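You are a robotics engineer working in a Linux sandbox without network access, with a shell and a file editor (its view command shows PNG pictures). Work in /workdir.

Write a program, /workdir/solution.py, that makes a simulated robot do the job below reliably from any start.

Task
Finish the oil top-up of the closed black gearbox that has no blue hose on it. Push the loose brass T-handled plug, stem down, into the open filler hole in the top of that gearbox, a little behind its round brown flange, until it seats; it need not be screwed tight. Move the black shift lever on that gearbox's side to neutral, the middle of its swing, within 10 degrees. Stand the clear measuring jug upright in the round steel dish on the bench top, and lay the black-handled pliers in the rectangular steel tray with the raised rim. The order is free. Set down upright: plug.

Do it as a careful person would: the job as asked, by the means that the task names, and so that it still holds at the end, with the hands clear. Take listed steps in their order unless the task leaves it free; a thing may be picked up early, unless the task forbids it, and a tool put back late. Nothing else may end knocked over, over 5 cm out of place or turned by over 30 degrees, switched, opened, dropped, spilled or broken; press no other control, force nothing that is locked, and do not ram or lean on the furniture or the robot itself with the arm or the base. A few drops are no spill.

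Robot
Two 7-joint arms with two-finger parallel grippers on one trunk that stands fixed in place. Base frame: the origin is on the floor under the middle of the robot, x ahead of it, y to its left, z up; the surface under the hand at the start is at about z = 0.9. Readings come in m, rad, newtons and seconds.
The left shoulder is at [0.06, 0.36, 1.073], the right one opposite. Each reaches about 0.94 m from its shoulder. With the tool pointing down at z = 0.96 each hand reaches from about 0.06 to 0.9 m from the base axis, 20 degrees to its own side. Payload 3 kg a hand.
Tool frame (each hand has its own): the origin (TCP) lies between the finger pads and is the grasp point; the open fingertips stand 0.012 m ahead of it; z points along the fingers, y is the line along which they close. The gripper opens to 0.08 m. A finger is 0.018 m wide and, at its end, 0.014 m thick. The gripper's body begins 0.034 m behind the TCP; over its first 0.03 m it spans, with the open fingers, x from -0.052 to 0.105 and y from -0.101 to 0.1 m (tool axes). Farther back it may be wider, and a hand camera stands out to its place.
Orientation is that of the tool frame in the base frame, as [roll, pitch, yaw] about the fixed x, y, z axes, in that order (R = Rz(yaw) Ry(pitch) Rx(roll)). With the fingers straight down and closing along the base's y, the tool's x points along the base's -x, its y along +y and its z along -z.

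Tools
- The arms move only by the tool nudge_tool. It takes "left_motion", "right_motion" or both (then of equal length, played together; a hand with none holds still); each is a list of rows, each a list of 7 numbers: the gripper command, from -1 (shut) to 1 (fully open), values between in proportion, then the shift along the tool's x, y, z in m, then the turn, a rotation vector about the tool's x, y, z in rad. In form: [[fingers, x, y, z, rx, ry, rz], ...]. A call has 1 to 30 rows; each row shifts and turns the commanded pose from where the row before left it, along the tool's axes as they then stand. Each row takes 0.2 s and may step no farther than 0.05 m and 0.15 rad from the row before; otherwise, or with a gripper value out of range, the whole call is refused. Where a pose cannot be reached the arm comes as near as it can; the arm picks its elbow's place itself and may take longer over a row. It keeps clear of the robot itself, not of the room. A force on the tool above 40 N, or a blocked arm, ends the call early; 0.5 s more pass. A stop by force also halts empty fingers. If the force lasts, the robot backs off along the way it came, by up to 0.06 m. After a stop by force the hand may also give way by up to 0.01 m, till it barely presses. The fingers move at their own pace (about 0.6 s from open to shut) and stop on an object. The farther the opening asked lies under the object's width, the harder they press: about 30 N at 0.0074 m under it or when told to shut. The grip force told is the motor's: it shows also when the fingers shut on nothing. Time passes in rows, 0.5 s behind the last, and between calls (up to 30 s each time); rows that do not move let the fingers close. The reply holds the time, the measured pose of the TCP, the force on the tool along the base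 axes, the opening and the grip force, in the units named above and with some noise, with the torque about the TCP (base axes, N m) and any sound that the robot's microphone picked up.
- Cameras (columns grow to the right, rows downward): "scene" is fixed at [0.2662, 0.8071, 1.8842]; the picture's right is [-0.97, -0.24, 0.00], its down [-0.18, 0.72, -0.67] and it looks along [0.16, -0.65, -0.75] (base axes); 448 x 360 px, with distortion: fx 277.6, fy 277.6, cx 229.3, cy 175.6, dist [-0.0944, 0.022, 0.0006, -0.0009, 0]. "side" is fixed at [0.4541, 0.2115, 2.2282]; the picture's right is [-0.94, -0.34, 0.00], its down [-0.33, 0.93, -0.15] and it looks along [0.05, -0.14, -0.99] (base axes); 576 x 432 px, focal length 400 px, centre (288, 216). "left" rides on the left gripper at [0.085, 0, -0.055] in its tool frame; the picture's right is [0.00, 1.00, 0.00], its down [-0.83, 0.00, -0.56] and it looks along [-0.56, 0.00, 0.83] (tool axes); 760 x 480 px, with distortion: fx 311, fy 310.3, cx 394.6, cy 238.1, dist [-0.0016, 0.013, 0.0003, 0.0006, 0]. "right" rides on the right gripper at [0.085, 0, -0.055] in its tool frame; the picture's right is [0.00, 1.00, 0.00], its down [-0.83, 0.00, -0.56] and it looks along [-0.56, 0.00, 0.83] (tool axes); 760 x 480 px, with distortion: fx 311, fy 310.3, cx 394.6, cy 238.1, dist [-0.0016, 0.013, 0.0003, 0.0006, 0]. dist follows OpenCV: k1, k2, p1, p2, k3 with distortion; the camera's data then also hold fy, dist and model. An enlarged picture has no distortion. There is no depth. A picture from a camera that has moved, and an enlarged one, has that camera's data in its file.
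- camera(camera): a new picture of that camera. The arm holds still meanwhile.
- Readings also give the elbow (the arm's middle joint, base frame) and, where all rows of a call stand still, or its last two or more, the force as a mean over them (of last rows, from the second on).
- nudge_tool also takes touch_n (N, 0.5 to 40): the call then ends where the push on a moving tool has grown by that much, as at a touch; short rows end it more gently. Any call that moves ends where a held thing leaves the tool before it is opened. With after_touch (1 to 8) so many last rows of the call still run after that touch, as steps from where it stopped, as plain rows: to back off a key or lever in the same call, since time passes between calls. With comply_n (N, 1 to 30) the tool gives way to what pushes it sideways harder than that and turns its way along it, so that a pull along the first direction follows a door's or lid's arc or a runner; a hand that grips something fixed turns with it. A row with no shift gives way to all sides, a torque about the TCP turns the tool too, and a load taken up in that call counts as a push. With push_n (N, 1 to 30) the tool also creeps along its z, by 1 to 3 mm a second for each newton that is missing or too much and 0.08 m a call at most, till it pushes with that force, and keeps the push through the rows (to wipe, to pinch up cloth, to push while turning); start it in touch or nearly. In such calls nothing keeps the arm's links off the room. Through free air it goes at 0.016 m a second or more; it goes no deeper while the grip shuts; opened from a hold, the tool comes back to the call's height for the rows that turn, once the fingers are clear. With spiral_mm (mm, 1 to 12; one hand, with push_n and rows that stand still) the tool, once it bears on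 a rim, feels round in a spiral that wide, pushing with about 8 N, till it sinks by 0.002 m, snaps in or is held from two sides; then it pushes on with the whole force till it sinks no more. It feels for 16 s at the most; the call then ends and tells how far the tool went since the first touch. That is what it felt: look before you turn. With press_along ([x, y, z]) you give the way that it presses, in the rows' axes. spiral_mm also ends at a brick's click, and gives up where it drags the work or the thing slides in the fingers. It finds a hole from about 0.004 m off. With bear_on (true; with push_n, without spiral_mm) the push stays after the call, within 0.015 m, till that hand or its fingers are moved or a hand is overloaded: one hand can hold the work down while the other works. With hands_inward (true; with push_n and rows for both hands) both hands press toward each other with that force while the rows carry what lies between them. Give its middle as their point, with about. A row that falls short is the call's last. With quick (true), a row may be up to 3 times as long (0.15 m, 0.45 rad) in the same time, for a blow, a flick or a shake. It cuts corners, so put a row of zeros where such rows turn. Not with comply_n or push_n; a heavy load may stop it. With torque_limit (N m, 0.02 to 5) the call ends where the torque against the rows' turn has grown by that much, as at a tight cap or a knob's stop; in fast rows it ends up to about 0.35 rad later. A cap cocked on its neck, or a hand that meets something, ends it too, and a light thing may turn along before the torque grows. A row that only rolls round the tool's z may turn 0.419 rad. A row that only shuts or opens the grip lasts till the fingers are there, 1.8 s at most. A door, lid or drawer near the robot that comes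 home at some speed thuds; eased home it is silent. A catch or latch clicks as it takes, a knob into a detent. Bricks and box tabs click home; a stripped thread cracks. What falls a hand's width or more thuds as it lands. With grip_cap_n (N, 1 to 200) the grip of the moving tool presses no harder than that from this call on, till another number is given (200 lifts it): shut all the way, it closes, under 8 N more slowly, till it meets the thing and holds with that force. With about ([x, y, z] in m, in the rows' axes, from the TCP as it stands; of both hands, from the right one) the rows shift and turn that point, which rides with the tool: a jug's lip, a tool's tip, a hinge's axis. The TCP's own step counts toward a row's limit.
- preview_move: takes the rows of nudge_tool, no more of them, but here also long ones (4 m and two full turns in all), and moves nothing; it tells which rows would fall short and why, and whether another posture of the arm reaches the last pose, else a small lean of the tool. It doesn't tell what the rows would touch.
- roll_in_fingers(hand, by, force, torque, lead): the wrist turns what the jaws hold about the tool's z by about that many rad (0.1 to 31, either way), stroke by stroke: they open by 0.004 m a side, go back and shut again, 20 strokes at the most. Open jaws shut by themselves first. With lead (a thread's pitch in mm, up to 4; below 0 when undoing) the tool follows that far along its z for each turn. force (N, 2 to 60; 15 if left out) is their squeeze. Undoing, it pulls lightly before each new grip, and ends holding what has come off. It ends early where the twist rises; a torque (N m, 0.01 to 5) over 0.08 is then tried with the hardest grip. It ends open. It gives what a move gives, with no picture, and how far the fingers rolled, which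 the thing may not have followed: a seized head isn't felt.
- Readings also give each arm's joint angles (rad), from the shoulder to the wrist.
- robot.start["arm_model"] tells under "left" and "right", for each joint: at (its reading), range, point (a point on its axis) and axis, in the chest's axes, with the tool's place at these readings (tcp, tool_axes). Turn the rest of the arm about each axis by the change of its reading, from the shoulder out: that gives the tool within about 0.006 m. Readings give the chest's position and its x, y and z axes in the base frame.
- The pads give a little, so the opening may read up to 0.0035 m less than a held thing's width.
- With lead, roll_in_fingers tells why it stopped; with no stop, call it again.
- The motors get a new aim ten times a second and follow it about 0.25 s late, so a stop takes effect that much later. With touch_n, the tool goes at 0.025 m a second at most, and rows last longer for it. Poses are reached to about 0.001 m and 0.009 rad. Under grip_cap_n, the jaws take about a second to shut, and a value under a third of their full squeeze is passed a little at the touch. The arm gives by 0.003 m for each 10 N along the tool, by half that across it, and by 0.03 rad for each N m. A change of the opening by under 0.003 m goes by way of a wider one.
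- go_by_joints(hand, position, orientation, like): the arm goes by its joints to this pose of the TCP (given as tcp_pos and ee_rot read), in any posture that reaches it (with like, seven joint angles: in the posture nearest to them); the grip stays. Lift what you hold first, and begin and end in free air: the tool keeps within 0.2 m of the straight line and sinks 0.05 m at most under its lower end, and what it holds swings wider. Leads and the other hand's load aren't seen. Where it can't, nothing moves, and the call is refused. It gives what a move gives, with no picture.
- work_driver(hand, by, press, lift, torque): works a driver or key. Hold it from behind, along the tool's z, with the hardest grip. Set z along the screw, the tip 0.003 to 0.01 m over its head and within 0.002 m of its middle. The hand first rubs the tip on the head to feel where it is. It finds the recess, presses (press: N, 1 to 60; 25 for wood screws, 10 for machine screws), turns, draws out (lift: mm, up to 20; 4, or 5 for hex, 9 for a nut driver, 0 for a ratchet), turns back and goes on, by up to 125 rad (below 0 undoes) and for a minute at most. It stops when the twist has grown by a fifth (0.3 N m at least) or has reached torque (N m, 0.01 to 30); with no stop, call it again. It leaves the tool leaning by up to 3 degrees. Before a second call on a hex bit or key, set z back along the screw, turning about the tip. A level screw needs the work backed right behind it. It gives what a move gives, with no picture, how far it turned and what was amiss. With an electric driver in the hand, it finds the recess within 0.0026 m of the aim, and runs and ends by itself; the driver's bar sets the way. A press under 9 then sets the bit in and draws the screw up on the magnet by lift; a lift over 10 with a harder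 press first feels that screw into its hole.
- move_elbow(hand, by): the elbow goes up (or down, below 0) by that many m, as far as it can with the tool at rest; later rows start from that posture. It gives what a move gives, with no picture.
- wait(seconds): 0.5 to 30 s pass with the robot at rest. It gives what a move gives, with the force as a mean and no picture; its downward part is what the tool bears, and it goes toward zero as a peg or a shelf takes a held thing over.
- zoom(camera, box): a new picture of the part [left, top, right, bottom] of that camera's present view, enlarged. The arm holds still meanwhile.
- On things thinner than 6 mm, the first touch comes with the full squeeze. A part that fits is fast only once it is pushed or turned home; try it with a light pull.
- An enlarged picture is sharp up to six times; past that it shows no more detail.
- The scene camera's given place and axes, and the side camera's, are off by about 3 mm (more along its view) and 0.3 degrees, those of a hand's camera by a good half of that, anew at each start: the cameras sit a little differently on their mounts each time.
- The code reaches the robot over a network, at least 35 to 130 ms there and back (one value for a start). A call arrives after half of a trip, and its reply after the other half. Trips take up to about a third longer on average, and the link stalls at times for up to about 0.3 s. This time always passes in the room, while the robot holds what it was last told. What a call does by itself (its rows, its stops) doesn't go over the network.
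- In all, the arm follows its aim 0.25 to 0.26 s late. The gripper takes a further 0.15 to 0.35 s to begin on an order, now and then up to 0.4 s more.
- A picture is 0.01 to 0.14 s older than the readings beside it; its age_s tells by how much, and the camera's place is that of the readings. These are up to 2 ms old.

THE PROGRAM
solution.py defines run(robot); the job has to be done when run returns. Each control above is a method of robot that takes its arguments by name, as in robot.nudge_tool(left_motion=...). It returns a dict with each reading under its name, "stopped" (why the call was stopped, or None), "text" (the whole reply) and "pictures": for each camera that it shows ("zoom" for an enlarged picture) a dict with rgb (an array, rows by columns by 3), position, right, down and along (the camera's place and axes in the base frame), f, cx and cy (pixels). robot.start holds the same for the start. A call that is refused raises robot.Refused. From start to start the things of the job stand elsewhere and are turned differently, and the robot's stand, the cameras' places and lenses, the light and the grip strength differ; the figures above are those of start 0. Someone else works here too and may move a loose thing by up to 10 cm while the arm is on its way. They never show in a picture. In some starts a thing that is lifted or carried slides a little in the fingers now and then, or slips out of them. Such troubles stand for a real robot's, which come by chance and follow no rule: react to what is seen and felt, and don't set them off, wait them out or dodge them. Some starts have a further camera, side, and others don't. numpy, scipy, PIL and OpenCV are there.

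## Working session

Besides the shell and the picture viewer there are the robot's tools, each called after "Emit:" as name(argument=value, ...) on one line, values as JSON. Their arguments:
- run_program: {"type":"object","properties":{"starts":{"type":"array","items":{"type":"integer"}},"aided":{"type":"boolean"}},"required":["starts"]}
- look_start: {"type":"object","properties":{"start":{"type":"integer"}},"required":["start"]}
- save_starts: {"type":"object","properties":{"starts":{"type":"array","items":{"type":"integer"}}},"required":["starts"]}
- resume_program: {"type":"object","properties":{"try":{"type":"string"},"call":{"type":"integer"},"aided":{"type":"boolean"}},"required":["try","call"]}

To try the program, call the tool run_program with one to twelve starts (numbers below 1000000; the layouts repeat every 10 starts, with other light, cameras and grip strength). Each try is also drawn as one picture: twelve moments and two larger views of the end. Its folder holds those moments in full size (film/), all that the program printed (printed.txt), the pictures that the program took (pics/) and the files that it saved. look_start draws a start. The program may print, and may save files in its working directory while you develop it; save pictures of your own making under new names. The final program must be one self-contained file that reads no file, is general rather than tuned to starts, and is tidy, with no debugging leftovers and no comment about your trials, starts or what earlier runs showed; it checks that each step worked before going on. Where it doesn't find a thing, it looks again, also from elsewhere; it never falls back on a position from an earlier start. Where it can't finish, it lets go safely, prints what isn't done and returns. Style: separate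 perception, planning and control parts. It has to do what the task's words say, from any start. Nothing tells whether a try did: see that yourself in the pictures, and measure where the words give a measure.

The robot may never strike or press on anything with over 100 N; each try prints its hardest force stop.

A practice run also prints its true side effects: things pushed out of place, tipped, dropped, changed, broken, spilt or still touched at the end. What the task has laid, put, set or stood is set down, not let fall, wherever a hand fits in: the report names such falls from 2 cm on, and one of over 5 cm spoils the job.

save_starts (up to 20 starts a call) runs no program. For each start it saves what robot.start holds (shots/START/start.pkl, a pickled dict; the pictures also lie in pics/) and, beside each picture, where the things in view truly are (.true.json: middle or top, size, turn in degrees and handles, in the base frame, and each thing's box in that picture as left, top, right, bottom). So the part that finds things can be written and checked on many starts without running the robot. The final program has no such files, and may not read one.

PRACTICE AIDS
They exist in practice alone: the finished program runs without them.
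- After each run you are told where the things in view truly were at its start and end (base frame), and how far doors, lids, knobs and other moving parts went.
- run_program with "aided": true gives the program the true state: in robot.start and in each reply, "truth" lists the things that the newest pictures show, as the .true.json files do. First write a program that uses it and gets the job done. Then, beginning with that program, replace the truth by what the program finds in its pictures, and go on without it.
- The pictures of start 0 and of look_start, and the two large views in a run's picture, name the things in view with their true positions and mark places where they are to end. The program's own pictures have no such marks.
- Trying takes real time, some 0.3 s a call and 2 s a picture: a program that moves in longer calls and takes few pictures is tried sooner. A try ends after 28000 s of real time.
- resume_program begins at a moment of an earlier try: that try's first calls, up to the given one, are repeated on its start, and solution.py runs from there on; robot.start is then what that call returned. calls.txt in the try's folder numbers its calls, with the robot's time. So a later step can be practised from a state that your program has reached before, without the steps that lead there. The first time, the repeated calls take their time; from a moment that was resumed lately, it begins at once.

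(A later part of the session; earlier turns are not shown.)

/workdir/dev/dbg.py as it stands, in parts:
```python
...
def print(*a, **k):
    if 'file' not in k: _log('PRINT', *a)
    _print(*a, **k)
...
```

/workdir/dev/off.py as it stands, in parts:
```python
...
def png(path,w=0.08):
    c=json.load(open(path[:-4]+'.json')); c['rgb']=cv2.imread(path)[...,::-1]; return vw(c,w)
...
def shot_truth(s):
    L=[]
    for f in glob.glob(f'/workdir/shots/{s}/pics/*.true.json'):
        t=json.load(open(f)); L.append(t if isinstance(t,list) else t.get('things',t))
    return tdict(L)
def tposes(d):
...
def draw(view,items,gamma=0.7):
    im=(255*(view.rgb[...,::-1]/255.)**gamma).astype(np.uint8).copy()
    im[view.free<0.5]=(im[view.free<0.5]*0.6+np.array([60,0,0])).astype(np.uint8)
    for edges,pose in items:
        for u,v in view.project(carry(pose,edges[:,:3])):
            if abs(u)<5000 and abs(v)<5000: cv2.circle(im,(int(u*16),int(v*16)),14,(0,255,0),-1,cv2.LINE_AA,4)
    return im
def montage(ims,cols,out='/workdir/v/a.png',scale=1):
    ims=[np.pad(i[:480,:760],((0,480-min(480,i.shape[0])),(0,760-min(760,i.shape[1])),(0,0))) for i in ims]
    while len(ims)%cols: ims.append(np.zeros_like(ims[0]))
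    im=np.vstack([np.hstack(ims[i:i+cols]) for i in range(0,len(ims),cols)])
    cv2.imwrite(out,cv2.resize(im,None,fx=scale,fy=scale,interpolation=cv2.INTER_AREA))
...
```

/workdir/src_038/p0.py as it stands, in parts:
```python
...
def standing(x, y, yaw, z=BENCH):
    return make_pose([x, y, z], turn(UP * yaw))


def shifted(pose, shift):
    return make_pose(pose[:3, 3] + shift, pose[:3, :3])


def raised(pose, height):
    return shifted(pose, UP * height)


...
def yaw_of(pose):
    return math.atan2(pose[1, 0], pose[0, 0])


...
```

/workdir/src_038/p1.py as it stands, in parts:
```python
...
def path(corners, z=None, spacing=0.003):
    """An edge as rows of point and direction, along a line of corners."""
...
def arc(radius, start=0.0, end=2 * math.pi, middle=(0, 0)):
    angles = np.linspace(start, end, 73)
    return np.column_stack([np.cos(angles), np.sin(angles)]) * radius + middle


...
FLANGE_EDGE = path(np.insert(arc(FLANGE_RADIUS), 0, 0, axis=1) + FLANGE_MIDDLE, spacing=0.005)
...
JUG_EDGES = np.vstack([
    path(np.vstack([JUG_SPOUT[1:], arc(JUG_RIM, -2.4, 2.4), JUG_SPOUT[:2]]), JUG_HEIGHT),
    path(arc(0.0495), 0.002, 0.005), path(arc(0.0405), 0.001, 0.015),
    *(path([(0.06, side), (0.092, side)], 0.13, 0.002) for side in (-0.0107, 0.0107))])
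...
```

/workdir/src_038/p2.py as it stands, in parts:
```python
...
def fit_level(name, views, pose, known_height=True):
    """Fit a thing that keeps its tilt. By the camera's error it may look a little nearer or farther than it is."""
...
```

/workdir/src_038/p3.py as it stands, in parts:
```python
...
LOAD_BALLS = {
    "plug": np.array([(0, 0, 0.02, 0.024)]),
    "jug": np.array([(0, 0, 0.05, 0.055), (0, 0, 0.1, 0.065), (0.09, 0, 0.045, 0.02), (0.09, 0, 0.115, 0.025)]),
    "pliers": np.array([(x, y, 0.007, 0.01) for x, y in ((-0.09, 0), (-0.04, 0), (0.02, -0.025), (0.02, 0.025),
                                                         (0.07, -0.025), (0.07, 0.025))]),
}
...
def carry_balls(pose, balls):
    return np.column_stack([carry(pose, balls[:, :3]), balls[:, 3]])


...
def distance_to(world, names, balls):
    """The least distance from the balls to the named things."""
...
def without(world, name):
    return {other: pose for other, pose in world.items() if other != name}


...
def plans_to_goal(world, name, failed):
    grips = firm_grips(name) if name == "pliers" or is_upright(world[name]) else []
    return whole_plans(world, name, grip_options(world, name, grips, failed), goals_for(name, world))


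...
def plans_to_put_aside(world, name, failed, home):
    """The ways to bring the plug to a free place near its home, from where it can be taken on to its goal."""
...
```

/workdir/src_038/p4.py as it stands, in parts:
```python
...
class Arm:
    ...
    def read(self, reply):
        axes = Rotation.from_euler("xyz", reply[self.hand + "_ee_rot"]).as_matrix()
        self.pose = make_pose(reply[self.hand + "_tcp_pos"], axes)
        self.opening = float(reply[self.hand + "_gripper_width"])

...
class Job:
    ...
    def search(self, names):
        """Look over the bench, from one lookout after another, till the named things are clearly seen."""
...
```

```bash
cd /workdir; cat dev/base.py | head -80; echo ------; cat dev/off.py | head -60; echo ------; cat dev/dbg.py; echo -----; cat dev/short.py; ls shots | head -50; nproc
```

```text
import math, pickle
import cv2
import numpy as np
from scipy.spatial.transform import Rotation as Rot

def down(yaw=0.0, lean=0.0):
    """Tool down; yaw 0: camera on the robot's side. lean>0 tilts the fingers toward the camera side"""
    R = Rot.from_euler('z', yaw).as_matrix() @ np.diag([-1.0, 1.0, -1.0])
    return R @ Rot.from_euler('y', lean).as_matrix()

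CAM = np.array([0.085, 0, -0.055]); AX = np.array([-0.563, 0, 0.8264])
class Arm:
    def __init__(s, robot, hand):
        s.robot, s.hand = robot, hand
        s.grip = 1.0
        s.read(robot.start); s.cp, s.cR = s.p.copy(), s.R.copy()
    def read(s, r):
        s.r = r
        s.p = np.array(r[s.hand + '_tcp_pos']); s.R = Rot.from_euler('xyz', r[s.hand + '_ee_rot']).as_matrix()
        return r
    def rows(s, p, R, step=0.04, turn=0.12, frm=None):
        p0, R0 = frm if frm else (s.p, s.R)
        rv = Rot.from_matrix(R0.T @ R).as_rotvec(); d = np.array(p) - p0
        n = max(1, math.ceil(np.linalg.norm(d) / step), math.ceil(np.linalg.norm(rv) / turn))
        out = []
        for i in range(n):
            Ri = R0 @ Rot.from_rotvec(rv * i / n).as_matrix()
            out.append([s.grip, *map(float, Ri.T @ d / n), *map(float, rv / n)])
        return out
    def nudge(s, rows, **k):
        return s.read(s.robot.nudge_tool(**{s.hand + '_motion': rows}, **k))
    def move(s, p, R=None, step=0.04, turn=0.12, **k):
        R = s.cR if R is None else R
        rows = s.rows(p, R, step, turn, (s.cp, s.cR))
        for i in range(0, len(rows), 30):
            r = s.nudge(rows[i:i + 30], **k)
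            if r['stopped']: break
        s.cp, s.cR = (s.p.copy(), s.R.copy()) if r['stopped'] else (np.array(p), R)
        if r['stopped'] and 'as was asked' not in r['stopped']: log('STOP', s.hand, np.round(s.p, 3), r['stopped'][:150])
        if 'heard' in r['text']: log('heard', [l for l in r['text'].split('\n') if 'heard' in l], r['t'])
        return r
    def hold(s, g, n=1, **k):
        s.grip = g
        r = s.nudge([[g, 0, 0, 0, 0, 0, 0]] * n, **k)

        return r
    def view(s, target, dist, yaw=0.0, lean=0.0, up=0.0):
        R = down(yaw, lean)
        ax = Rot.from_euler('y', up).as_matrix() @ AX
        return s.move(np.array(target) - R @ (CAM + dist * ax), R)

def proj(c, P):
    d = np.atleast_2d(P) - c['position']
    z = d @ c['along']; x = d @ c['right'] / z; y = d @ c['down'] / z
    if 'dist' in c:
        k1, k2, p1, p2, k3 = c['dist']; r2 = x * x + y * y; k = 1 + k1 * r2 + k2 * r2 ** 2 + k3 * r2 ** 3
        x, y = x * k + 2 * p1 * x * y + p2 * (r2 + 2 * x * x), y * k + p1 * (r2 + 2 * y * y) + 2 * p2 * x * y
    return np.stack([c['cx'] + c['f'] * x, c['cy'] + c.get('fy', c['f']) * y], -1)

SAVED = {}
def shot(robot, cam, name, at=None, half=None):
    r = robot.camera(camera=cam); c = r['pictures'][cam]
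    SAVED[name] = dict(c, truth=r.get('truth'))
    if at is not None:
        zoom(robot, cam, c, name + '_z', at, half)
    pickle.dump(SAVED, open('saved.pkl', 'wb'))
    return c
def zoom(robot, cam, c, name, at, half):
    u, v = proj(c, at)[0]; h = half * c['f'] / float((np.array(at) - c['position']) @ c['along'])
    H, W = c['rgb'].shape[:2]
    box = [int(max(0, u - h)), int(max(0, v - h)), int(min(W, u + h)), int(min(H, v + h))]
    r = robot.zoom(camera=cam, box=box)
    z = r['pictures']['zoom']; SAVED[name] = dict(z, box=box)

    return z
def truth(r):
    return {t['name']: t for t in r['truth']}
def log(*a):
    with open('log.txt', 'a') as f: print(*a, file=f)
------
import sys,json,glob,pickle,time,cv2,numpy as np
np.set_printoptions(precision=4,suppress=True,linewidth=170)
def load_src(parts=('p0','p1','p2','p3','p4')):
    g={}
    exec(compile(''.join(open(f'/workdir/src/{p}.py').read() for p in parts),'sol','exec'),g); return g
G=load_src(); globals().update({k:v for k,v in G.items() if not k.startswith('__')})
def tool_of(c):
    r,d,a=[np.array(c[k]) for k in('right','down','along')]
    y=r; z=-0.563*d+0.8264*a; x=-0.8264*d-0.563*a
    return make_pose(np.array(c['position'])-0.085*x+0.055*z,np.column_stack([x,y,z]))
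def vw(c,w=0.08): return View(c,tool_of(c),w)
def png(path,w=0.08):
    c=json.load(open(path[:-4]+'.json')); c['rgb']=cv2.imread(path)[...,::-1]; return vw(c,w)
def tdict(lists):
    d={}
    for t in lists:
        for x in t: d.setdefault(x['name'],{}).update(x)
    return d
def shot_truth(s):
    L=[]
    for f in glob.glob(f'/workdir/shots/{s}/pics/*.true.json'):
        t=json.load(open(f)); L.append(t if isinstance(t,list) else t.get('things',t))
    return tdict(L)
def tposes(d):
    o={}
    if 'bolted shift lever' in d: p=d['bolted shift lever']['pivot']; o['gearbox']=standing(p[0]+.006,p[1]+.1005,0)
    if 'centre' in d.get('bolted gearbox', {}): p = d['bolted gearbox']['centre']; o['gearbox'] = standing(p[0] - .069, p[1] + .0165, 0)
    if 'measuring jug' in d: t=d['measuring jug']; a=np.radians(t['yaw']); o['jug']=standing(t['centre'][0]-.0145*np.cos(a),t['centre'][1]-.0145*np.sin(a),a,t['foot_top_z'][0])
    if 'parts dish' in d and 'top' in d['parts dish']: o['dish']=standing(*d['parts dish']['top'][:2],0)
    if 'drying tray' in d and 'top' in d['drying tray']: t=d['drying tray']; o['tray']=standing(*t['top'][:2],np.radians(t['yaw']))
    if 'circlip pliers' in d: t=d['circlip pliers']; o['pliers']=standing(*t['centre'][:2],np.radians(t['yaw']),t['foot_top_z'][0]+.002)@inverse(standing(.572,.369,-np.pi/2))@standing(0.5585,0.378,np.radians(83.6))
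    if 'oil filler plug' in d: t=d['oil filler plug']; o['plug']=standing(*t['centre'][:2],np.radians(t['yaw']),t['foot_top_z'][0])
    return o
def draw(view,items,gamma=0.7):
    im=(255*(view.rgb[...,::-1]/255.)**gamma).astype(np.uint8).copy()
    im[view.free<0.5]=(im[view.free<0.5]*0.6+np.array([60,0,0])).astype(np.uint8)
    for edges,pose in items:
        for u,v in view.project(carry(pose,edges[:,:3])):
            if abs(u)<5000 and abs(v)<5000: cv2.circle(im,(int(u*16),int(v*16)),14,(0,255,0),-1,cv2.LINE_AA,4)
    return im
def montage(ims,cols,out='/workdir/v/a.png',scale=1):
    ims=[np.pad(i[:480,:760],((0,480-min(480,i.shape[0])),(0,760-min(760,i.shape[1])),(0,0))) for i in ims]
    while len(ims)%cols: ims.append(np.zeros_like(ims[0]))
    im=np.vstack([np.hstack(ims[i:i+cols]) for i in range(0,len(ims),cols)])
    cv2.imwrite(out,cv2.resize(im,None,fx=scale,fy=scale,interpolation=cv2.INTER_AREA))
def views_of(run):
    out={}
    with open(glob.glob(f'/workdir/runs/{run}*/views.pkl')[0] if not run.startswith('/') else run,'rb') as f:
        while True:
            try: d=pickle.load(f)
            except EOFError: break
            out[d['n']]=d
    return out
def mk(d):
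    c=dict(d,rgb=cv2.imdecode(d['png'],1)); v=View(c,d['tool'],d['opening'])
    v.free*=np.unpackbits(d['free'])[:v.free.size].reshape(v.free.shape); v.d=d; v.T=tposes(d['truth']); v.n=d['n']; return v
def draw_plug(v,P,gamma=0.7,crop=0.035):
    im=(255*(v.rgb[...,::-1]/255.)**gamma).astype(np.uint8).copy()
    m=carry(P,PLUG_MIDDLE); c=v.project(m); s=240/(crop*v.f/v.depth(m))
    A=np.array([[s,0,380-s*c[0]],[0,s,240-s*c[1]]]); im=cv2.warpAffine(im,A,(760,480),flags=cv2.INTER_CUBIC)
------

# ======== debug tail
import time as _time, pickle as _pickle, traceback as _tb
np.set_printoptions(precision=4, suppress=True, linewidth=200)
_T = {}; _S = {'t': 0, 'n': 0}; _V = []
def _log(*a):
    with open('log.txt', 'a') as f: print(f"[{_S['n']:3d} {_S['t']:5.1f}]", *a, file=f)
def _tposes(d):
    o = {}
    if 'bolted shift lever' in d: p = d['bolted shift lever']['pivot']; o['gearbox'] = o['filler'] = standing(p[0] + .006, p[1] + .1005, 0)
    if 'centre' in d.get('bolted gearbox', {}): p = d['bolted gearbox']['centre']; o['gearbox'] = o['filler'] = standing(p[0] - .069, p[1] + .0165, 0)
    if 'measuring jug' in d: t = d['measuring jug']; a = np.radians(t['yaw']); o['jug'] = standing(t['centre'][0] - .0145 * np.cos(a), t['centre'][1] - .0145 * np.sin(a), a, t['foot_top_z'][0])
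    if 'top' in d.get('parts dish', {}): o['dish'] = standing(*d['parts dish']['top'][:2], 0)
    if 'top' in d.get('drying tray', {}): t = d['drying tray']; o['tray'] = standing(*t['top'][:2], np.radians(t['yaw']))
    if 'circlip pliers' in d: t = d['circlip pliers']; o['pliers'] = standing(*t['centre'][:2], np.radians(t['yaw']), t['foot_top_z'][0] + .002) @ inverse(standing(.572, .369, -np.pi / 2)) @ standing(0.5585, 0.378, np.radians(83.6))
    if 'oil filler plug' in d: t = d['oil filler plug']; o['plug'] = standing(*t['centre'][:2], np.radians(t['yaw']), t['foot_top_z'][0])
    return o
def _ps(name, P):
    s = f"{name} ({P[0,3]:.4f},{P[1,3]:.4f},{P[2,3]:.4f}) y{np.degrees(yaw_of(P)):.0f} t{np.degrees(tilt_of(P)):.0f}"
    T = _tposes(_T).get(name)
    if T is not None: s += f" err{np.round(1e3*(P[:3,3]-T[:3,3]),1)} {np.degrees(wrap(yaw_of(P)-yaw_of(T), np.pi if name in('tray','plug') else 2*np.pi)):.0f}"
    return s
class _Robot:
    def __init__(s, r):
        s._r = r; s.Refused = r.Refused; s.start = dict(r.start)
        if 'left_tcp_pos' not in s.start or 'left' not in s.start.get('pictures', {}) or 'right' not in s.start['pictures']:
            s.start = dict(r.wait(seconds=0.5)); s.start['pictures'] = {h: r.camera(camera=h)['pictures'][h] for h in SIDES}
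        s._note(s.start)
    def _note(s, r):
        for x in r.get('truth') or []: _T.setdefault(x['name'], {}).update(x)
        _S['t'] = r.get('t', _S['t'])
    def __getattr__(s, k):
        f = getattr(s._r, k)
        def g(**a):
            r = f(**a); _S['n'] += 1; s._note(r)
            if k == 'nudge_tool':
                h = 'left' if 'left_motion' in a else 'right'; o = {x: y for x, y in a.items() if 'motion' not in x}
                hs = [l for l in r['text'].split('\n') if 'heard' in l or 'short' in l or 'felt' in l or 'spiral' in l]
                _log('   mv', h[0], len(a[h + '_motion']), o or '', np.array(r[h + '_tcp_pos']), 'w', r[h + '_gripper_width'], 'j7', r[h + '_joint angles'][6], ('STOP ' + (r['stopped'][:110] if 'as was asked' not in r['stopped'] else 'touch')) if r['stopped'] else '', str(hs)[:250] if hs else '')
            if k == 'preview_move' and r['text'] != 'every row is in reach': _log('preview', r['text'][:400].replace('\n', ' | '))
            return r
        return g
def _wrapf(name, after):
    f = globals()[name]
    def g(*a, **k):
        t = _time.process_time(); r = f(*a, **k); after(r, _time.process_time() - t, *a, **k); return r
    globals()[name] = g
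_look = Arm.look
def _lk(s, *a):
    v = _look(s, *a); v.n = _S['n']
    ok, j = cv2.imencode('.png', v.rgb)
    with open('views.pkl', 'ab') as f: _pickle.dump(dict(n=v.n, hand=s.hand, png=j, f=v.f, cx=v.middle[0], cy=v.middle[1], position=v.eye, right=v.axes[0], down=v.axes[1], along=v.axes[2], tool=s.pose, opening=s.opening, free=np.packbits(v.free > .5), truth=_pickle.loads(_pickle.dumps(_T)), world=dict(_S['job'].world), held=_S['job'].held), f)
    return v
Arm.look = _lk
_ji = Job.__init__
def _init(s, r): _S['job'] = s; _ji(s, r)
Job.__init__ = _init
_S['deep'] = 0
_sg = sightings
def sightings(name, views, *a):
    _S['deep'] += 1; t = _time.process_time(); r = _sg(name, views, *a); _S['deep'] -= 1
    _log('sight', len(views), [round(x.score, 2) for x in r[:5]], _ps(name, r[0].pose) if r else name, f'{_time.process_time()-t:.1f}s'); return r
_wrapf('fit', lambda r, t, name, views, *a, **k: _S['deep'] or _log('  fit', [v.n for v in views], f'{r.score:.2f}', _ps(name, r.pose)))
_wrapf('lever_pose', lambda r, t, *a: _log('lever', f'{r[0].score:.2f}', round(np.degrees(r[1]), 1), 'true', _T.get('bolted shift lever', {}).get('now')))
_wrapf('plug_in_hand', lambda r, t, v, tool, held: _log('held', 'same' if gap(r, held)[1] < 1e-6 else 'SLID', _ps('plug', tool @ r), np.round(1e3 * held[:3, 3], 1), '->', np.round(1e3 * r[:3, 3], 1), 'true tilt', _T.get('oil filler plug', {}).get('tilt')))
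_wrapf('hanging_pose', lambda r, t, *a: _log('hanging', _ps('plug', r)))
for _n in ('plans_to_goal', 'plans_to_stand', 'plans_to_put_aside'): _wrapf(_n, lambda r, t, w, name, *a, _n=_n, **k: (a and a[0] is not _S['job'].failed_grips) or _log(_n, name, len(r), [(p.hand[0], round(float(p.cost), 2), int(np.degrees(heading(p.hand, w[name] @ p.grip.tool)[0]))) for p in r[:4]], f'{t:.1f}s'))
_print = print
def print(*a, **k):
    if 'file' not in k: _log('PRINT', *a)
    _print(*a, **k)
_run = run
def run(robot):
    try: _run(_Robot(robot))
    except Exception: _log(_tb.format_exc()); _print(_tb.format_exc()[-600:])
_pi = Job.is_fast
def _probe(s, arm):
    P = arm.pose @ s.held; r = _pi(s, arm); _log('CAL', r, arm.hand, _ps('plug', P), 'vs hole', np.round(1e3 * (P[:3, 3] - s.world['gearbox'][:3, 3] - UP * HOLE_FLOOR), 1)); return r
Job.is_fast = _probe
-----
ATTEMPTS = 4
0
1
10
11
12
13
14
15
16
17
18
19
2
3
4
5
6
7
8
9
2
```

View /workdir/runs/039_start137/pics/059_zoom.png

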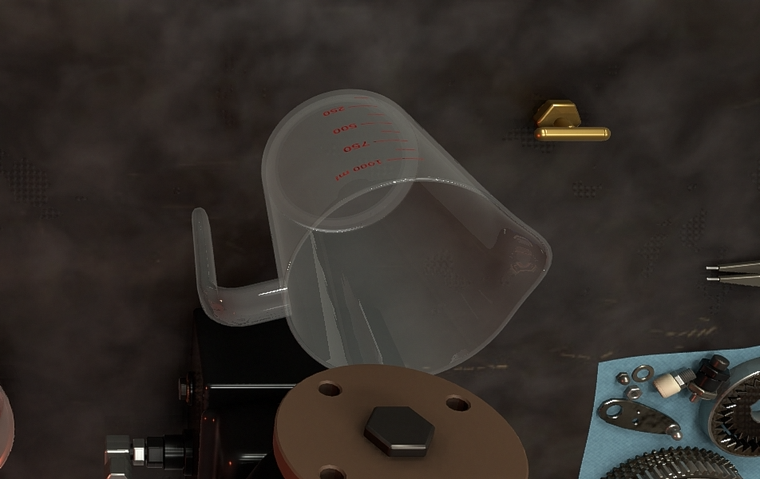

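View /workdir/runs/039_start137/pics/051_right.png

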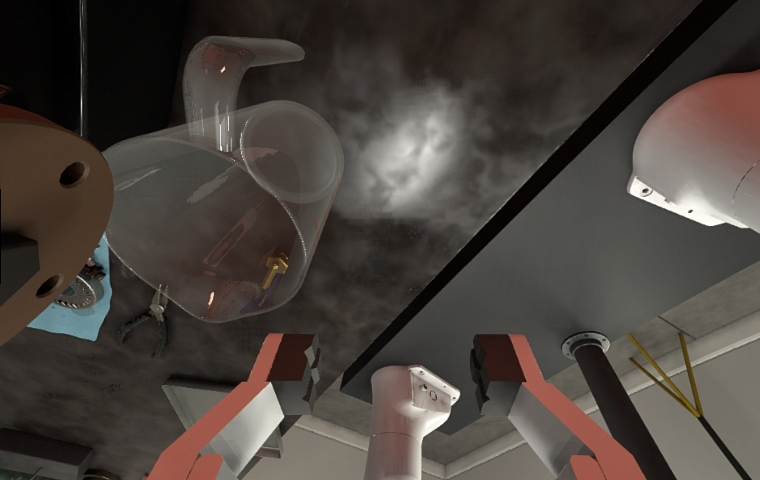

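```bash
cd /workdir; cat > dev/mv1.py <<'EOF'
import sys; sys.path.insert(0,'/workdir/dev')
from off import *
from multiprocessing import Pool
FOOT={'jug':np.array([(0,0,0.05,0.052),(0.05,0,0.135,0.01),(-0.062,0,0.135,0.01),(0,0.05,0.135,0.01),(0,-0.05,0.135,0.01),(0.035,0.035,0.135,0.01),(-0.035,0.035,0.135,0.01),(0.035,-0.035,0.135,0.01),(-0.035,-0.035,0.135,0.01),(0.095,0,0.045,0.008),(0.095,0,0.125,0.008)]),
 'plug':LOAD_BALLS['plug'],'pliers':LOAD_BALLS['pliers'],'dish':np.array([(0.06*np.cos(a),0.06*np.sin(a),0.025,0.014) for a in np.arange(12)*np.pi/6]),
 'tray':np.array([(x,y,0.01,0.008) for x in np.linspace(-.112,.112,9) for y in np.linspace(-.082,.082,7)])}
def layout(s):
    return tposes(shot_truth(s))
def one(a):
    s,name,seed=a
    rng=np.random.default_rng(seed); w=layout(s)
    for _ in range(200):
        r,t=rng.uniform(0.03,0.1),rng.uniform(0,2*np.pi)
        P=shifted(w[name],[r*np.cos(t),r*np.sin(t),0])
        o=without(w,name)
        if distance_to(o,o,carry_balls(P,FOOT[name]))>0.002 and P[0,3]>0.24: break
    else: return a,None,None,None
    w[name]=P
    thing={'dish':'jug','tray':'pliers'}.get(name,name)
    ok=bool(plans_to_goal(w,thing,[]))
    if not ok and name=='plug': ok=bool(plans_to_put_aside(w,'plug',[],P))*2
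    under=name=='jug' and distance_to(w,['gearbox'],carry_balls(raised(P,0.055),LOAD_BALLS['jug']))<0
    return a,P,ok,under
if __name__=='__main__':
    for s in range(10): print(s,{k:(np.round(v[:2,3],3).tolist(),int(np.degrees(yaw_of(v)))) for k,v in layout(s).items()})
    with Pool(2) as p:
        for name in sys.argv[1:]:
            t=time.time()
            R=p.map(one,[(s,name,s*1000+k) for s in range(10) for k in range(20)])
            print(name,'no plan',sum(1 for r in R if r[1] is not None and not r[2]),'of',len(R),'under',sum(bool(r[3]) for r in R),'under with plan',sum(bool(r[3] and r[2]) for r in R),f'{time.time()-t:.0f}s')
            for a,P,ok,u in R:
                if P is not None and (not ok or u): print('   ',a[0],np.round(P[:2,3],3),'rel',np.round(P[:2,3]-layout(a[0])['gearbox'][:2,3],3),ok,u)
EOF
OMP_NUM_THREADS=1 timeout 560 python dev/mv1.py jug pliers
```

```text
0 {'gearbox': ([0.617, 0.046], 0), 'jug': ([0.411, -0.169], -129), 'dish': ([0.611, -0.368], 0), 'tray': ([0.4, 0.416], 94), 'pliers': ([0.558, 0.378], 83), 'plug': ([0.44, 0.15], -89)}
1 {'gearbox': ([0.567, -0.003], 0), 'jug': ([0.27, -0.108], -89), 'dish': ([0.62, -0.314], 0), 'tray': ([0.336, 0.28], 15), 'pliers': ([0.509, 0.328], 83), 'plug': ([0.39, 0.1], -89)}
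2 {'gearbox': ([0.617, 0.096], 0), 'jug': ([0.336, -0.192], -8), 'dish': ([0.672, -0.245], 0), 'tray': ([0.373, 0.48], -7), 'pliers': ([0.558, 0.428], 83), 'plug': ([0.44, 0.2], -89)}
3 {'gearbox': ([0.617, -0.104], 0), 'jug': ([0.367, -0.332], 71), 'dish': ([0.623, -0.459], 0), 'tray': ([0.42, 0.194], -83), 'pliers': ([0.558, 0.228], 83), 'plug': ([0.44, 0.0], -89)}
4 {'gearbox': ([0.567, 0.046], 0), 'jug': ([0.277, -0.179], -3), 'dish': ([0.549, -0.299], 0), 'tray': ([0.347, 0.283], -176), 'pliers': ([0.509, 0.378], 83), 'plug': ([0.39, 0.15], -89)}
5 {'gearbox': ([0.617, 0.096], 0), 'jug': ([0.442, -0.136], 98), 'dish': ([0.665, -0.194], 0), 'tray': ([0.41, 0.505], 96), 'pliers': ([0.558, 0.428], 83), 'plug': ([0.44, 0.2], -89)}
6 {'gearbox': ([0.567, 0.046], 0), 'jug': ([0.338, -0.193], -91), 'dish': ([0.53, -0.348], 0), 'tray': ([0.345, 0.454], 89), 'pliers': ([0.508, 0.378], 83), 'plug': ([0.39, 0.15], -89)}
7 {'gearbox': ([0.617, -0.104], 0), 'jug': ([0.441, -0.167], -77), 'dish': ([0.651, -0.411], 0), 'tray': ([0.383, 0.43], 116), 'pliers': ([0.558, 0.228], 83), 'plug': ([0.44, 0.0], -89)}
8 {'gearbox': ([0.567, 0.096], 0), 'jug': ([0.332, -0.187], 169), 'dish': ([0.622, -0.226], 0), 'tray': ([0.318, 0.469], 172), 'pliers': ([0.508, 0.428], 83), 'plug': ([0.39, 0.2], -89)}
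9 {'gearbox': ([0.617, 0.096], 0), 'jug': ([0.397, -0.102], 137), 'dish': ([0.6, -0.23], 0), 'tray': ([0.38, 0.454], 28), 'pliers': ([0.558, 0.428], 83), 'plug': ([0.44, 0.2], -89)}
jug no plan 1 of 200 under 6 under with plan 5 36s
    0 [ 0.458 -0.093] rel [-0.159 -0.14 ] True True
    5 [ 0.476 -0.054] rel [-0.141 -0.15 ] True True
    7 [ 0.47  -0.223] rel [-0.147 -0.119] True True
    7 [ 0.474 -0.194] rel [-0.143 -0.091] False True
    7 [ 0.456 -0.202] rel [-0.161 -0.098] True True
    7 [ 0.45  -0.211] rel [-0.167 -0.108] True True
pliers no plan 0 of 200 under 0 under with plan 0 3s
```

```bash
cd /workdir; python - <<'EOF'
import sys; sys.path.insert(0,'dev')
from off import *
d=shot_truth(7)
print(d['measuring jug']); print(d['bolted output coupling']); print(d['bolted gearbox'])
EOF
cat dev/drop2.py | head -70; cat dev/rim2.py | head -60; cat dev/rep.sh
```

```text
{'name': 'measuring jug', 'centre': [0.444, -0.181, 0.972], 'size': [0.173, 0.12, 0.145], 'yaw': -77.0, 'tilt': 0, 'foot_top_z': [0.9, 1.045], 'handles': [[0.462, -0.26, 0.98]], 'box': [180, 126, 292, 218]}
{'name': 'bolted output coupling', 'centre': [0.52, -0.14, 1.112], 'moves': 'turns', 'axis': [1.0, 0.0, 0.0], 'pivot': [0.8, -0.14, 1.112], 'now': 0.0, 'shut_open': [0.0, 360.0], 'box': [205, 228, 286, 277]}
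{'name': 'bolted gearbox', 'centre': [0.686, -0.12, 1.065], 'size': [0.311, 0.296, 0.33], 'yaw': 90.0, 'tilt': 0, 'foot_top_z': [0.9, 1.23], 'box': [197, 216, 369, 427]}

# dev: forced drops along the carry, in the whole flow, to practise recovery
_D = dict(jug=[1, (0.03, 0.36)], pliers=[1, (0.03, 0.3)], plug=[2, (0.02, 0.36)])
_rng = np.random.default_rng()
_mv = Arm.move
_TN = {'plug': 'oil filler plug', 'jug': 'measuring jug', 'pliers': 'circlip pliers'}
def _move(s, goal, *a, **k):
    j = _S['job']; L = j.load
    if L and L.arm is s and _D[L.name][0] and L.plan.grip.widest < 0.02:
        if _D.get('load') is not L: _D['load'] = L; _D['left'] = _rng.uniform(*_D[L.name][1])
        d = gap(s.aim, goal)[0]
        if d > _D['left'] and 'touch_n' not in k:
            P = between(s.hand, s.aim, goal, 0.005, 0.05); _mv(s, P[min(len(P) - 1, int(len(P) * _D['left'] / d))], *a)
            _D[L.name][0] -= 1; s.set_fingers(s.opening + 0.004); s.stay(3); s.set_fingers(0)
            _log('DROP', L.name, 'at', s.pose[:3, 3]); _D['report'] = L.name
            j.check_hold()
        _D['left'] -= d
    return _mv(s, goal, *a, **k)
Arm.move = _move
_nd = Job.need
def _need(s, *a):
    try: _nd(s, *a)
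    finally:
        th = _D.pop('report', 0)
        if th:
            t = _T.get(_TN[th], {}); P = s.world.get(th)
            _log('LIES', t.get('centre'), t.get('tilt'), t.get('yaw'), 'seen', None if P is None else (middle_of(th, P).round(3), round(np.degrees(tilt_of(P)))))
Job.need = _need
# dev: let the pliers go over the tray's far rim, about as they are carried, and practise taking them from there
def run(robot):
    try:
        job = Job(_Robot(robot)); rng = np.random.default_rng(int(1e4 * robot.start['left_tcp_pos'][0]) + 1)
        job.need('tray', 'pliers')
        for k in range(4):
            try:
                job.need('tray', 'pliers')
                job.take('pliers', plans_to_goal); arm = job.load.arm; job.lift()
                for _ in range(3000):
                    T = job.world['tray']; s = rng.choice([-1, 1]); short = rng.random() < .4
                    p = (s * .116, rng.uniform(-.08, .08)) if short else (rng.uniform(-.11, .11), s * .086)
                    yaw = yaw_of(T) + np.pi / 2 * short + np.pi * rng.integers(2) + rng.normal(0, .35)
                    p = carry(T, [*p, 0]); P = standing(*p[:2], yaw, BENCH + .018) @ standing(rng.uniform(-.03, .03), rng.uniform(-.025, .025), 0, 0)
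                    B = carry_balls(P, LOAD_BALLS['pliers'])
                    if p[0] < T[0, 3] or B[:, 0].max() > .57 or distance_to(job.world, ['plug', 'gearbox'], B) < .05: continue
                    tool = P @ inverse(job.held)
                    if pose_cost(without(job.world, 'pliers'), arm.hand, tool, raised(tool, .05), .024, ['tray']) < 5 and arm.can_follow([raised(tool, .05), tool]): break
                job.set_down(tool)
            except Setback as e:
                print('setup', e); job.let_go()
            job.world.pop('pliers', None); job.look_out(0)
            _log('LIES', k, _T['circlip pliers'])
            ok = job.attempt("pliers", partial(job.move_into, "pliers"))
            print('round', k, 'tilt', eval(open('log.txt').read().split('LIES')[-1].split('\n')[0][2:]).get('tilt'), ok)
            if not ok: break
    except Exception: _log(_tb.format_exc()); _print(_tb.format_exc()[-600:])
_wrapf('is_at', lambda r, t, name, view, pose: _log('is_at', r, view.n, _ps(name, pose)))
#!/bin/bash
# short report of a batch
cd /workdir; for d in runs/$1_*; do echo "== $d $(tail -1 $d/log.txt | cut -c1-11)"; grep "DROP\|LIES\|PRINT\|plans_to_stand plug [1-9]\|plans_to_put\|SLID\|CAL\|hanging\|STOP stopped\|preview\|Traceback\|Error" $d/log.txt | cut -c1-${2:-150} | head -${3:-14}; done
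```

```bash
cd /workdir; cat > dev/mv2.py <<'EOF'
import sys; sys.path.insert(0,'/workdir/dev')
from mv1 import *
if __name__=='__main__':
    with Pool(2) as p:
        R=p.map(one,[(7,'jug',70000+k) for k in range(200)])
        print('layout 7 jug no plan',sum(1 for r in R if r[1] is not None and not r[2]),'of',len(R),'under',sum(bool(r[3]) for r in R),'under with plan',sum(bool(r[3] and r[2]) for r in R))
EOF
OMP_NUM_THREADS=1 python dev/mv2.py; OMP_NUM_THREADS=1 timeout 500 python dev/mv1.py plug dish tray | tail -n +11
```

```text
layout 7 jug no plan 31 of 200 under 76 under with plan 45
plug no plan 0 of 200 under 0 under with plan 0 9s
dish no plan 1 of 200 under 0 under with plan 0 39s
    8 [ 0.66  -0.136] rel [ 0.093 -0.233] False False
tray no plan 9 of 200 under 0 under with plan 0 3s
    1 [0.249 0.288] rel [-0.318  0.292] False False
    1 [0.263 0.305] rel [-0.304  0.308] False False
    1 [0.267 0.3  ] rel [-0.3    0.303] False False
    4 [0.288 0.349] rel [-0.279  0.303] False False
    4 [0.276 0.344] rel [-0.291  0.298] False False
    4 [0.282 0.323] rel [-0.285  0.277] False False
    8 [0.27  0.387] rel [-0.297  0.29 ] False False
    8 [0.269 0.391] rel [-0.298  0.294] False False
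    8 [0.249 0.436] rel [-0.318  0.34 ] False False
```

```bash
cd /workdir; python - <<'EOF'
import glob,re,numpy as np
n=0
for f in sorted(glob.glob('runs/*/log.txt')):
    L=open(f).read().split('\n'); n+=1
    for name in ('dish','tray'):
        P=[(float(m[2]),float(m[3])) for l in L for m in [re.search(r'  fit \[[^\]]*\] ([0-9.]+) '+name+r' \(([-0-9.]+),([-0-9.]+)',l)] if m and float(m[1])>0.8]
        if len(P)>1:
            P=np.array(P); d=np.linalg.norm(P-P[0],axis=1)
            if ((d>0.02)&(d<0.12)).any(): print(f,name,P[0],P[np.argmax(d*(d<0.12))],(d>0.02).sum(),len(d))
print(n)
EOF
```

```text
runs/033_start3/log.txt tray [0.4158 0.1943] [0.4412 0.2026] 24 32
runs/035_start1/log.txt tray [0.3343 0.2784] [0.4005 0.256 ] 8 34
runs/035_start5/log.txt tray [0.4081 0.5071] [0.4312 0.5094] 4 29
84
```

```bash
cd /workdir; grep -n "tray\|PRINT\|LIES" runs/035_start1/log.txt | cut -c1-170 | head -60; echo; grep -n "fit.*tray" runs/033_start3/log.txt | cut -c1-150 | head -20
```

```text
20:[  7   2.9] sight 2 [0.75, 0.5, 0.5, 0.48, 0.46] tray (0.3350,0.2773,0.9000) y15 t0 err[-1.  -2.7  0. ] -0 1.3s
21:[  8   2.9] sight 1 [0.7, 0.16] tray (0.3368,0.2719,0.9000) y15 t0 err[ 0.8 -8.1  0. ] -0 0.3s
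22:[  8   2.9]   fit [8] 0.88 tray (0.3343,0.2784,0.9000) y15 t0 err[-1.7 -1.6  0. ] 0
23:[  8   2.9]   fit [8] 0.94 tray (0.3334,0.2787,0.9022) y15 t0 err[-2.6 -1.3  2.2] -0
24:[  8   2.9]   fit [8] 0.88 tray (0.3343,0.2784,0.9000) y15 t0 err[-1.7 -1.6 -0. ] 0
25:[  8   2.9]   fit [8] 0.95 tray (0.3334,0.2787,0.9023) y15 t0 err[-2.6 -1.3  2.3] -0
129:[ 33  44.5] PRINT setup the pliers slipped out of the fingers
135:[ 40  54.8] LIES 0 {'name': 'circlip pliers', 'centre': [0.535, 0.313, 0.905], 'size': [0.18, 0.054, 0.014], 'yaw': -88.0, 'tilt': 0, 'foot_top_z': [0.898, 0.912]}
215:[ 63  88.7] sight 1 [0.94, 0.74, 0.7, 0.5, 0.4] tray (0.3345,0.2805,0.9000) y15 t0 err[-1.5  0.5  0. ] -0 0.4s
216:[ 63  88.7]   fit [63] 0.86 tray (0.3361,0.2809,0.9000) y15 t0 err[ 0.1  0.9 -0. ] 0
217:[ 63  88.7]   fit [63] 0.94 tray (0.3335,0.2803,0.9008) y15 t0 err[-2.5  0.3  0.8] -0
218:[ 63  88.7]   fit [63] 0.86 tray (0.3359,0.2809,0.9000) y15 t0 err[-0.1  0.9 -0. ] 0
219:[ 63  88.7]   fit [63] 0.94 tray (0.3339,0.2804,0.9008) y15 t0 err[-2.1  0.4  0.8] -0
233:[ 70  96.9] sight 1 [1.2, 0.55, 0.4, 0.38, 0.18] tray (0.3337,0.2802,0.9000) y15 t0 err[-2.3  0.2  0. ] -0 0.2s
234:[ 70  96.9]   fit [70] 1.16 tray (0.3343,0.2804,0.9000) y15 t0 err[-1.7  0.4 -0. ] -0
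235:[ 70  96.9]   fit [70] 1.20 tray (0.3335,0.2802,0.9007) y15 t0 err[-2.5  0.2  0.7] -0
236:[ 70  96.9]   fit [70] 1.16 tray (0.3343,0.2804,0.9000) y15 t0 err[-1.7  0.4 -0. ] -0
237:[ 70  96.9]   fit [70] 1.20 tray (0.3335,0.2802,0.9007) y15 t0 err[-2.5  0.2  0.7] -0
238:[ 70  96.9] PRINT round 0 tilt 0 True
284:[ 95 137.1] LIES 1 {'name': 'circlip pliers', 'centre': [0.403, 0.393, 0.926], 'size': [0.18, 0.054, 0.014], 'yaw': 43.0, 'tilt': 12, 'foot_top_z': [0.903, 0.95]}
348:[116 179.2] sight 1 [1.0, 0.78, 0.7, 0.47, 0.44] tray (0.3346,0.2803,0.9000) y15 t0 err[-1.4  0.3  0. ] -0 0.5s
349:[116 179.2]   fit [116] 0.93 tray (0.3353,0.2805,0.9000) y15 t0 err[-0.7  0.5  0. ] 0
350:[116 179.2]   fit [116] 1.00 tray (0.3337,0.2802,0.9008) y15 t0 err[-2.3  0.2  0.8] -0
351:[116 179.2]   fit [116] 0.92 tray (0.3356,0.2806,0.9000) y15 t0 err[-0.4  0.6  0. ] 0
352:[116 179.2]   fit [116] 1.00 tray (0.3342,0.2802,0.9007) y15 t0 err[-1.8  0.2  0.7] -0
367:[124 188.5] sight 1 [1.2, 0.57, 0.32, 0.0] tray (0.3340,0.2722,0.9000) y15 t0 err[-2.   0.2  0. ] -0 0.3s
368:[124 188.5]   fit [124] 1.17 tray (0.3346,0.2723,0.9000) y15 t0 err[-1.4  0.3  0. ] 0
369:[124 188.5]   fit [124] 1.20 tray (0.3339,0.2722,0.9006) y15 t0 err[-2.1  0.2  0.6] -0
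370:[124 188.5]   fit [124] 1.17 tray (0.3346,0.2723,0.9000) y15 t0 err[-1.4  0.3  0. ] -0
371:[124 188.5]   fit [124] 1.20 tray (0.3337,0.2721,0.9006) y15 t0 err[-2.3  0.1  0.6] -0
372:[124 188.5] PRINT round 1 tilt 12 True
417:[148 220.4] LIES 2 {'name': 'circlip pliers', 'centre': [0.411, 0.348, 0.923], 'size': [0.18, 0.054, 0.014], 'yaw': -164.0, 'tilt': 0, 'foot_top_z': [0.915, 0.931]}
497:[171 255.6] sight 1 [0.98, 0.74, 0.64, 0.46, 0.45] tray (0.3357,0.2723,0.9000) y15 t0 err[-0.3  0.3  0. ] -0 0.5s
498:[171 255.6]   fit [171] 0.79 tray (0.3376,0.2727,0.9000) y15 t0 err[1.6 0.7 0. ] 0
499:[171 255.6]   fit [171] 0.98 tray (0.3351,0.2723,0.9014) y15 t0 err[-0.9  0.3  1.4] -0
500:[171 255.6]   fit [171] 0.79 tray (0.3376,0.2726,0.9000) y15 t0 err[ 1.6  0.6 -0. ] 0
501:[171 255.6]   fit [171] 0.98 tray (0.3351,0.2722,0.9014) y15 t0 err[-0.9  0.2  1.4] -0
516:[179 265.8] sight 1 [1.19, 0.99, 0.58, 0.52, 0.32] tray (0.3339,0.2722,0.9000) y15 t0 err[-2.1  0.2  0. ] -0 0.3s
517:[179 265.8]   fit [179] 1.16 tray (0.3344,0.2724,0.9000) y15 t0 err[-1.6  0.4  0. ] -0
518:[179 265.8]   fit [179] 1.19 tray (0.3336,0.2722,0.9006) y15 t0 err[-2.4  0.2  0.6] -0
519:[179 265.8]   fit [179] 1.16 tray (0.3344,0.2724,0.9000) y15 t0 err[-1.6  0.4  0. ] -0
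520:[179 265.8]   fit [179] 1.19 tray (0.3338,0.2722,0.9006) y15 t0 err[-2.2  0.2  0.6] -0
521:[179 265.8] PRINT round 2 tilt 0 True
566:[203 306.1] LIES 3 {'name': 'circlip pliers', 'centre': [0.385, 0.415, 0.906], 'size': [0.18, 0.054, 0.014], 'yaw': 44.0, 'tilt': 26, 'foot_top_z': [0.877, 0.936]}
621:[222 338.6] sight 1 [0.7, 0.57, 0.44, 0.42, 0.41] tray (0.3984,0.2515,0.9000) y46 t0 err[ 0.4 -0.5  0. ] 0 0.4s
622:[222 338.6]   fit [222] 0.09 tray (0.3345,0.2620,0.9000) y16 t0 err[-63.5  10.    0. ] -30
623:[222 338.6]   fit [222] 0.10 tray (0.3398,0.2707,0.8921) y9 t0 err[-58.2  18.7  -7.9] -37
624:[222 338.6]   fit [222] 0.57 tray (0.3957,0.2475,0.9000) y47 t0 err[-2.3 -4.5  0. ] 1
625:[222 338.6]   fit [222] 0.70 tray (0.3962,0.2505,0.9017) y46 t0 err[-1.8 -1.5  1.7] 0
627:[225 345.0] sight 1 [1.03, 0.95, 0.72, 0.57, 0.44] tray (0.3979,0.2529,0.9000) y46 t0 err[-0.1  0.9  0. ] 0 0.4s
628:[225 345.0]   fit [225] 0.87 tray (0.4005,0.2560,0.9000) y46 t0 err[2.5 4.  0. ] -0
629:[225 345.0]   fit [225] 1.03 tray (0.3983,0.2541,0.9012) y46 t0 err[0.3 2.1 1.2] 0
630:[225 345.0]   fit [225] 0.85 tray (0.4007,0.2567,0.9000) y46 t0 err[ 2.7  4.7 -0. ] -0
631:[225 345.0]   fit [225] 1.02 tray (0.3983,0.2542,0.9012) y46 t0 err[0.3 2.2 1.2] 0
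645:[232 353.4] sight 1 [1.09, 0.85, 0.54, 0.34, 0.08] tray (0.3921,0.2582,0.9000) y46 t0 err[-0.9  3.2  0. ] 0 0.3s
646:[232 353.4]   fit [232] 1.09 tray (0.3921,0.2582,0.9000) y46 t0 err[-0.9  3.2 -0. ] 0
647:[232 353.4]   fit [232] 1.09 tray (0.3920,0.2582,0.9000) y46 t0 err[-1.   3.2 -0. ] 0
648:[232 353.4]   fit [232] 1.09 tray (0.3922,0.2583,0.9000) y46 t0 err[-0.8  3.3  0. ] 0
649:[232 353.4]   fit [232] 1.09 tray (0.3922,0.2583,0.9000) y46 t0 err[-0.8  3.3  0. ] 0
650:[232 353.4] PRINT round 3 tilt 26 True

17:[  7   3.1]   fit [7] 1.11 tray (0.4158,0.1943,0.9000) y-83 t0 err[-4.2  0.3  0. ] 0
18:[  7   3.1]   fit [7] 1.13 tray (0.4160,0.1942,0.8992) y-83 t0 err[-4.   0.2 -0.8] 0
19:[  7   3.1]   fit [7] 1.11 tray (0.4158,0.1943,0.9000) y-83 t0 err[-4.2  0.3  0. ] 0
20:[  7   3.1]   fit [7] 1.13 tray (0.4160,0.1941,0.8992) y-83 t0 err[-4.   0.1 -0.8] 0
247:[ 75 101.5]   fit [75] 0.71 tray (0.4193,0.1949,0.9000) y-83 t0 err[-0.7  0.9 -0. ] 0
248:[ 75 101.5]   fit [75] 0.86 tray (0.4203,0.1955,0.8976) y-83 t0 err[ 0.3  1.5 -2.4] 0
249:[ 75 101.5]   fit [75] 0.70 tray (0.4185,0.2009,0.9000) y-83 t0 err[-1.5  6.9  0. ] 0
250:[ 75 101.5]   fit [75] 0.84 tray (0.4204,0.1956,0.8977) y-83 t0 err[ 0.4  1.6 -2.3] 0
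266:[ 83 111.1]   fit [83] 0.75 tray (0.4192,0.1951,0.9000) y-83 t0 err[0.2 1.1 0. ] 0
267:[ 83 111.1]   fit [83] 1.05 tray (0.4192,0.1951,0.8979) y-83 t0 err[ 0.2  1.1 -2.1] -0
268:[ 83 111.1]   fit [83] 0.70 tray (0.4191,0.1960,0.9000) y-83 t0 err[0.1 2.  0. ] 0
269:[ 83 111.1]   fit [83] 1.05 tray (0.4192,0.1951,0.8979) y-83 t0 err[ 0.2  1.1 -2.1] -0
587:[188 247.9]   fit [188] 0.19 tray (0.4180,0.1962,0.9000) y-88 t0 err[-22.   -2.8   0. ] -15
588:[188 247.9]   fit [188] 0.23 tray (0.4192,0.1991,0.9031) y-86 t0 err[-20.8   0.1   3.1] -13
589:[188 247.9]   fit [188] 0.61 tray (0.4383,0.1950,0.9000) y-73 t0 err[-1.7 -4.   0. ] -0
590:[188 247.9]   fit [188] 0.96 tray (0.4404,0.1957,0.8983) y-73 t0 err[ 0.4 -3.3 -1.7] -0
593:[191 249.8]   fit [191] 0.58 tray (0.4412,0.1939,0.9000) y-73 t0 err[ 1.2 -5.1  0. ] 0
594:[191 249.8]   fit [191] 0.92 tray (0.4404,0.1943,0.8982) y-73 t0 err[ 0.4 -4.7 -1.8] -0
595:[191 249.8]   fit [191] 0.59 tray (0.4412,0.1942,0.9000) y-73 t0 err[ 1.2 -4.8  0. ] -0
596:[191 249.8]   fit [191] 0.92 tray (0.4404,0.1944,0.8982) y-73 t0 err[ 0.4 -4.6 -1.8] -0
```

```bash
cd /workdir; cat > dev/mv3.py <<'EOF'
import sys; sys.path.insert(0,'/workdir/dev')
from off import *
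w=tposes(shot_truth(7)); gb=w['gearbox']
ims=[]
V=[png('/workdir/runs/039_start137/pics/'+n) for n in ('059_zoom.png','051_right.png','045_right.png','043_right.png')]
J=standing(0.478-.0145*np.cos(np.radians(-76)),-0.139-.0145*np.sin(np.radians(-76)),np.radians(-76))
f=fit_level('jug',V[:2],J); print(f.score,f.pose[:3,3],np.degrees(yaw_of(f.pose))); J=f.pose
nut=np.vstack([path(np.insert(arc(0.016),0,x,axis=1)+[0,-0.0365,0.212],spacing=0.003) for x in (-0.118,-0.1)])
hd=np.vstack([path([(0.06,s,0.134),(0.085,s,0.134),(0.098,s,0.12),(0.095,s,0.03)],spacing=0.003) for s in (-0.0107,0.0107)])
for v in V:
    ims.append(draw(v,[(FLANGE_EDGE,gb),(nut,gb),(JUG_EDGES[::2],J),(hd,J)]))
montage(ims,2)
EOF
python dev/mv3.py
```

```text
0.6805399511995259 [ 0.4753 -0.1195  0.9   ] -75.36480957013137
```

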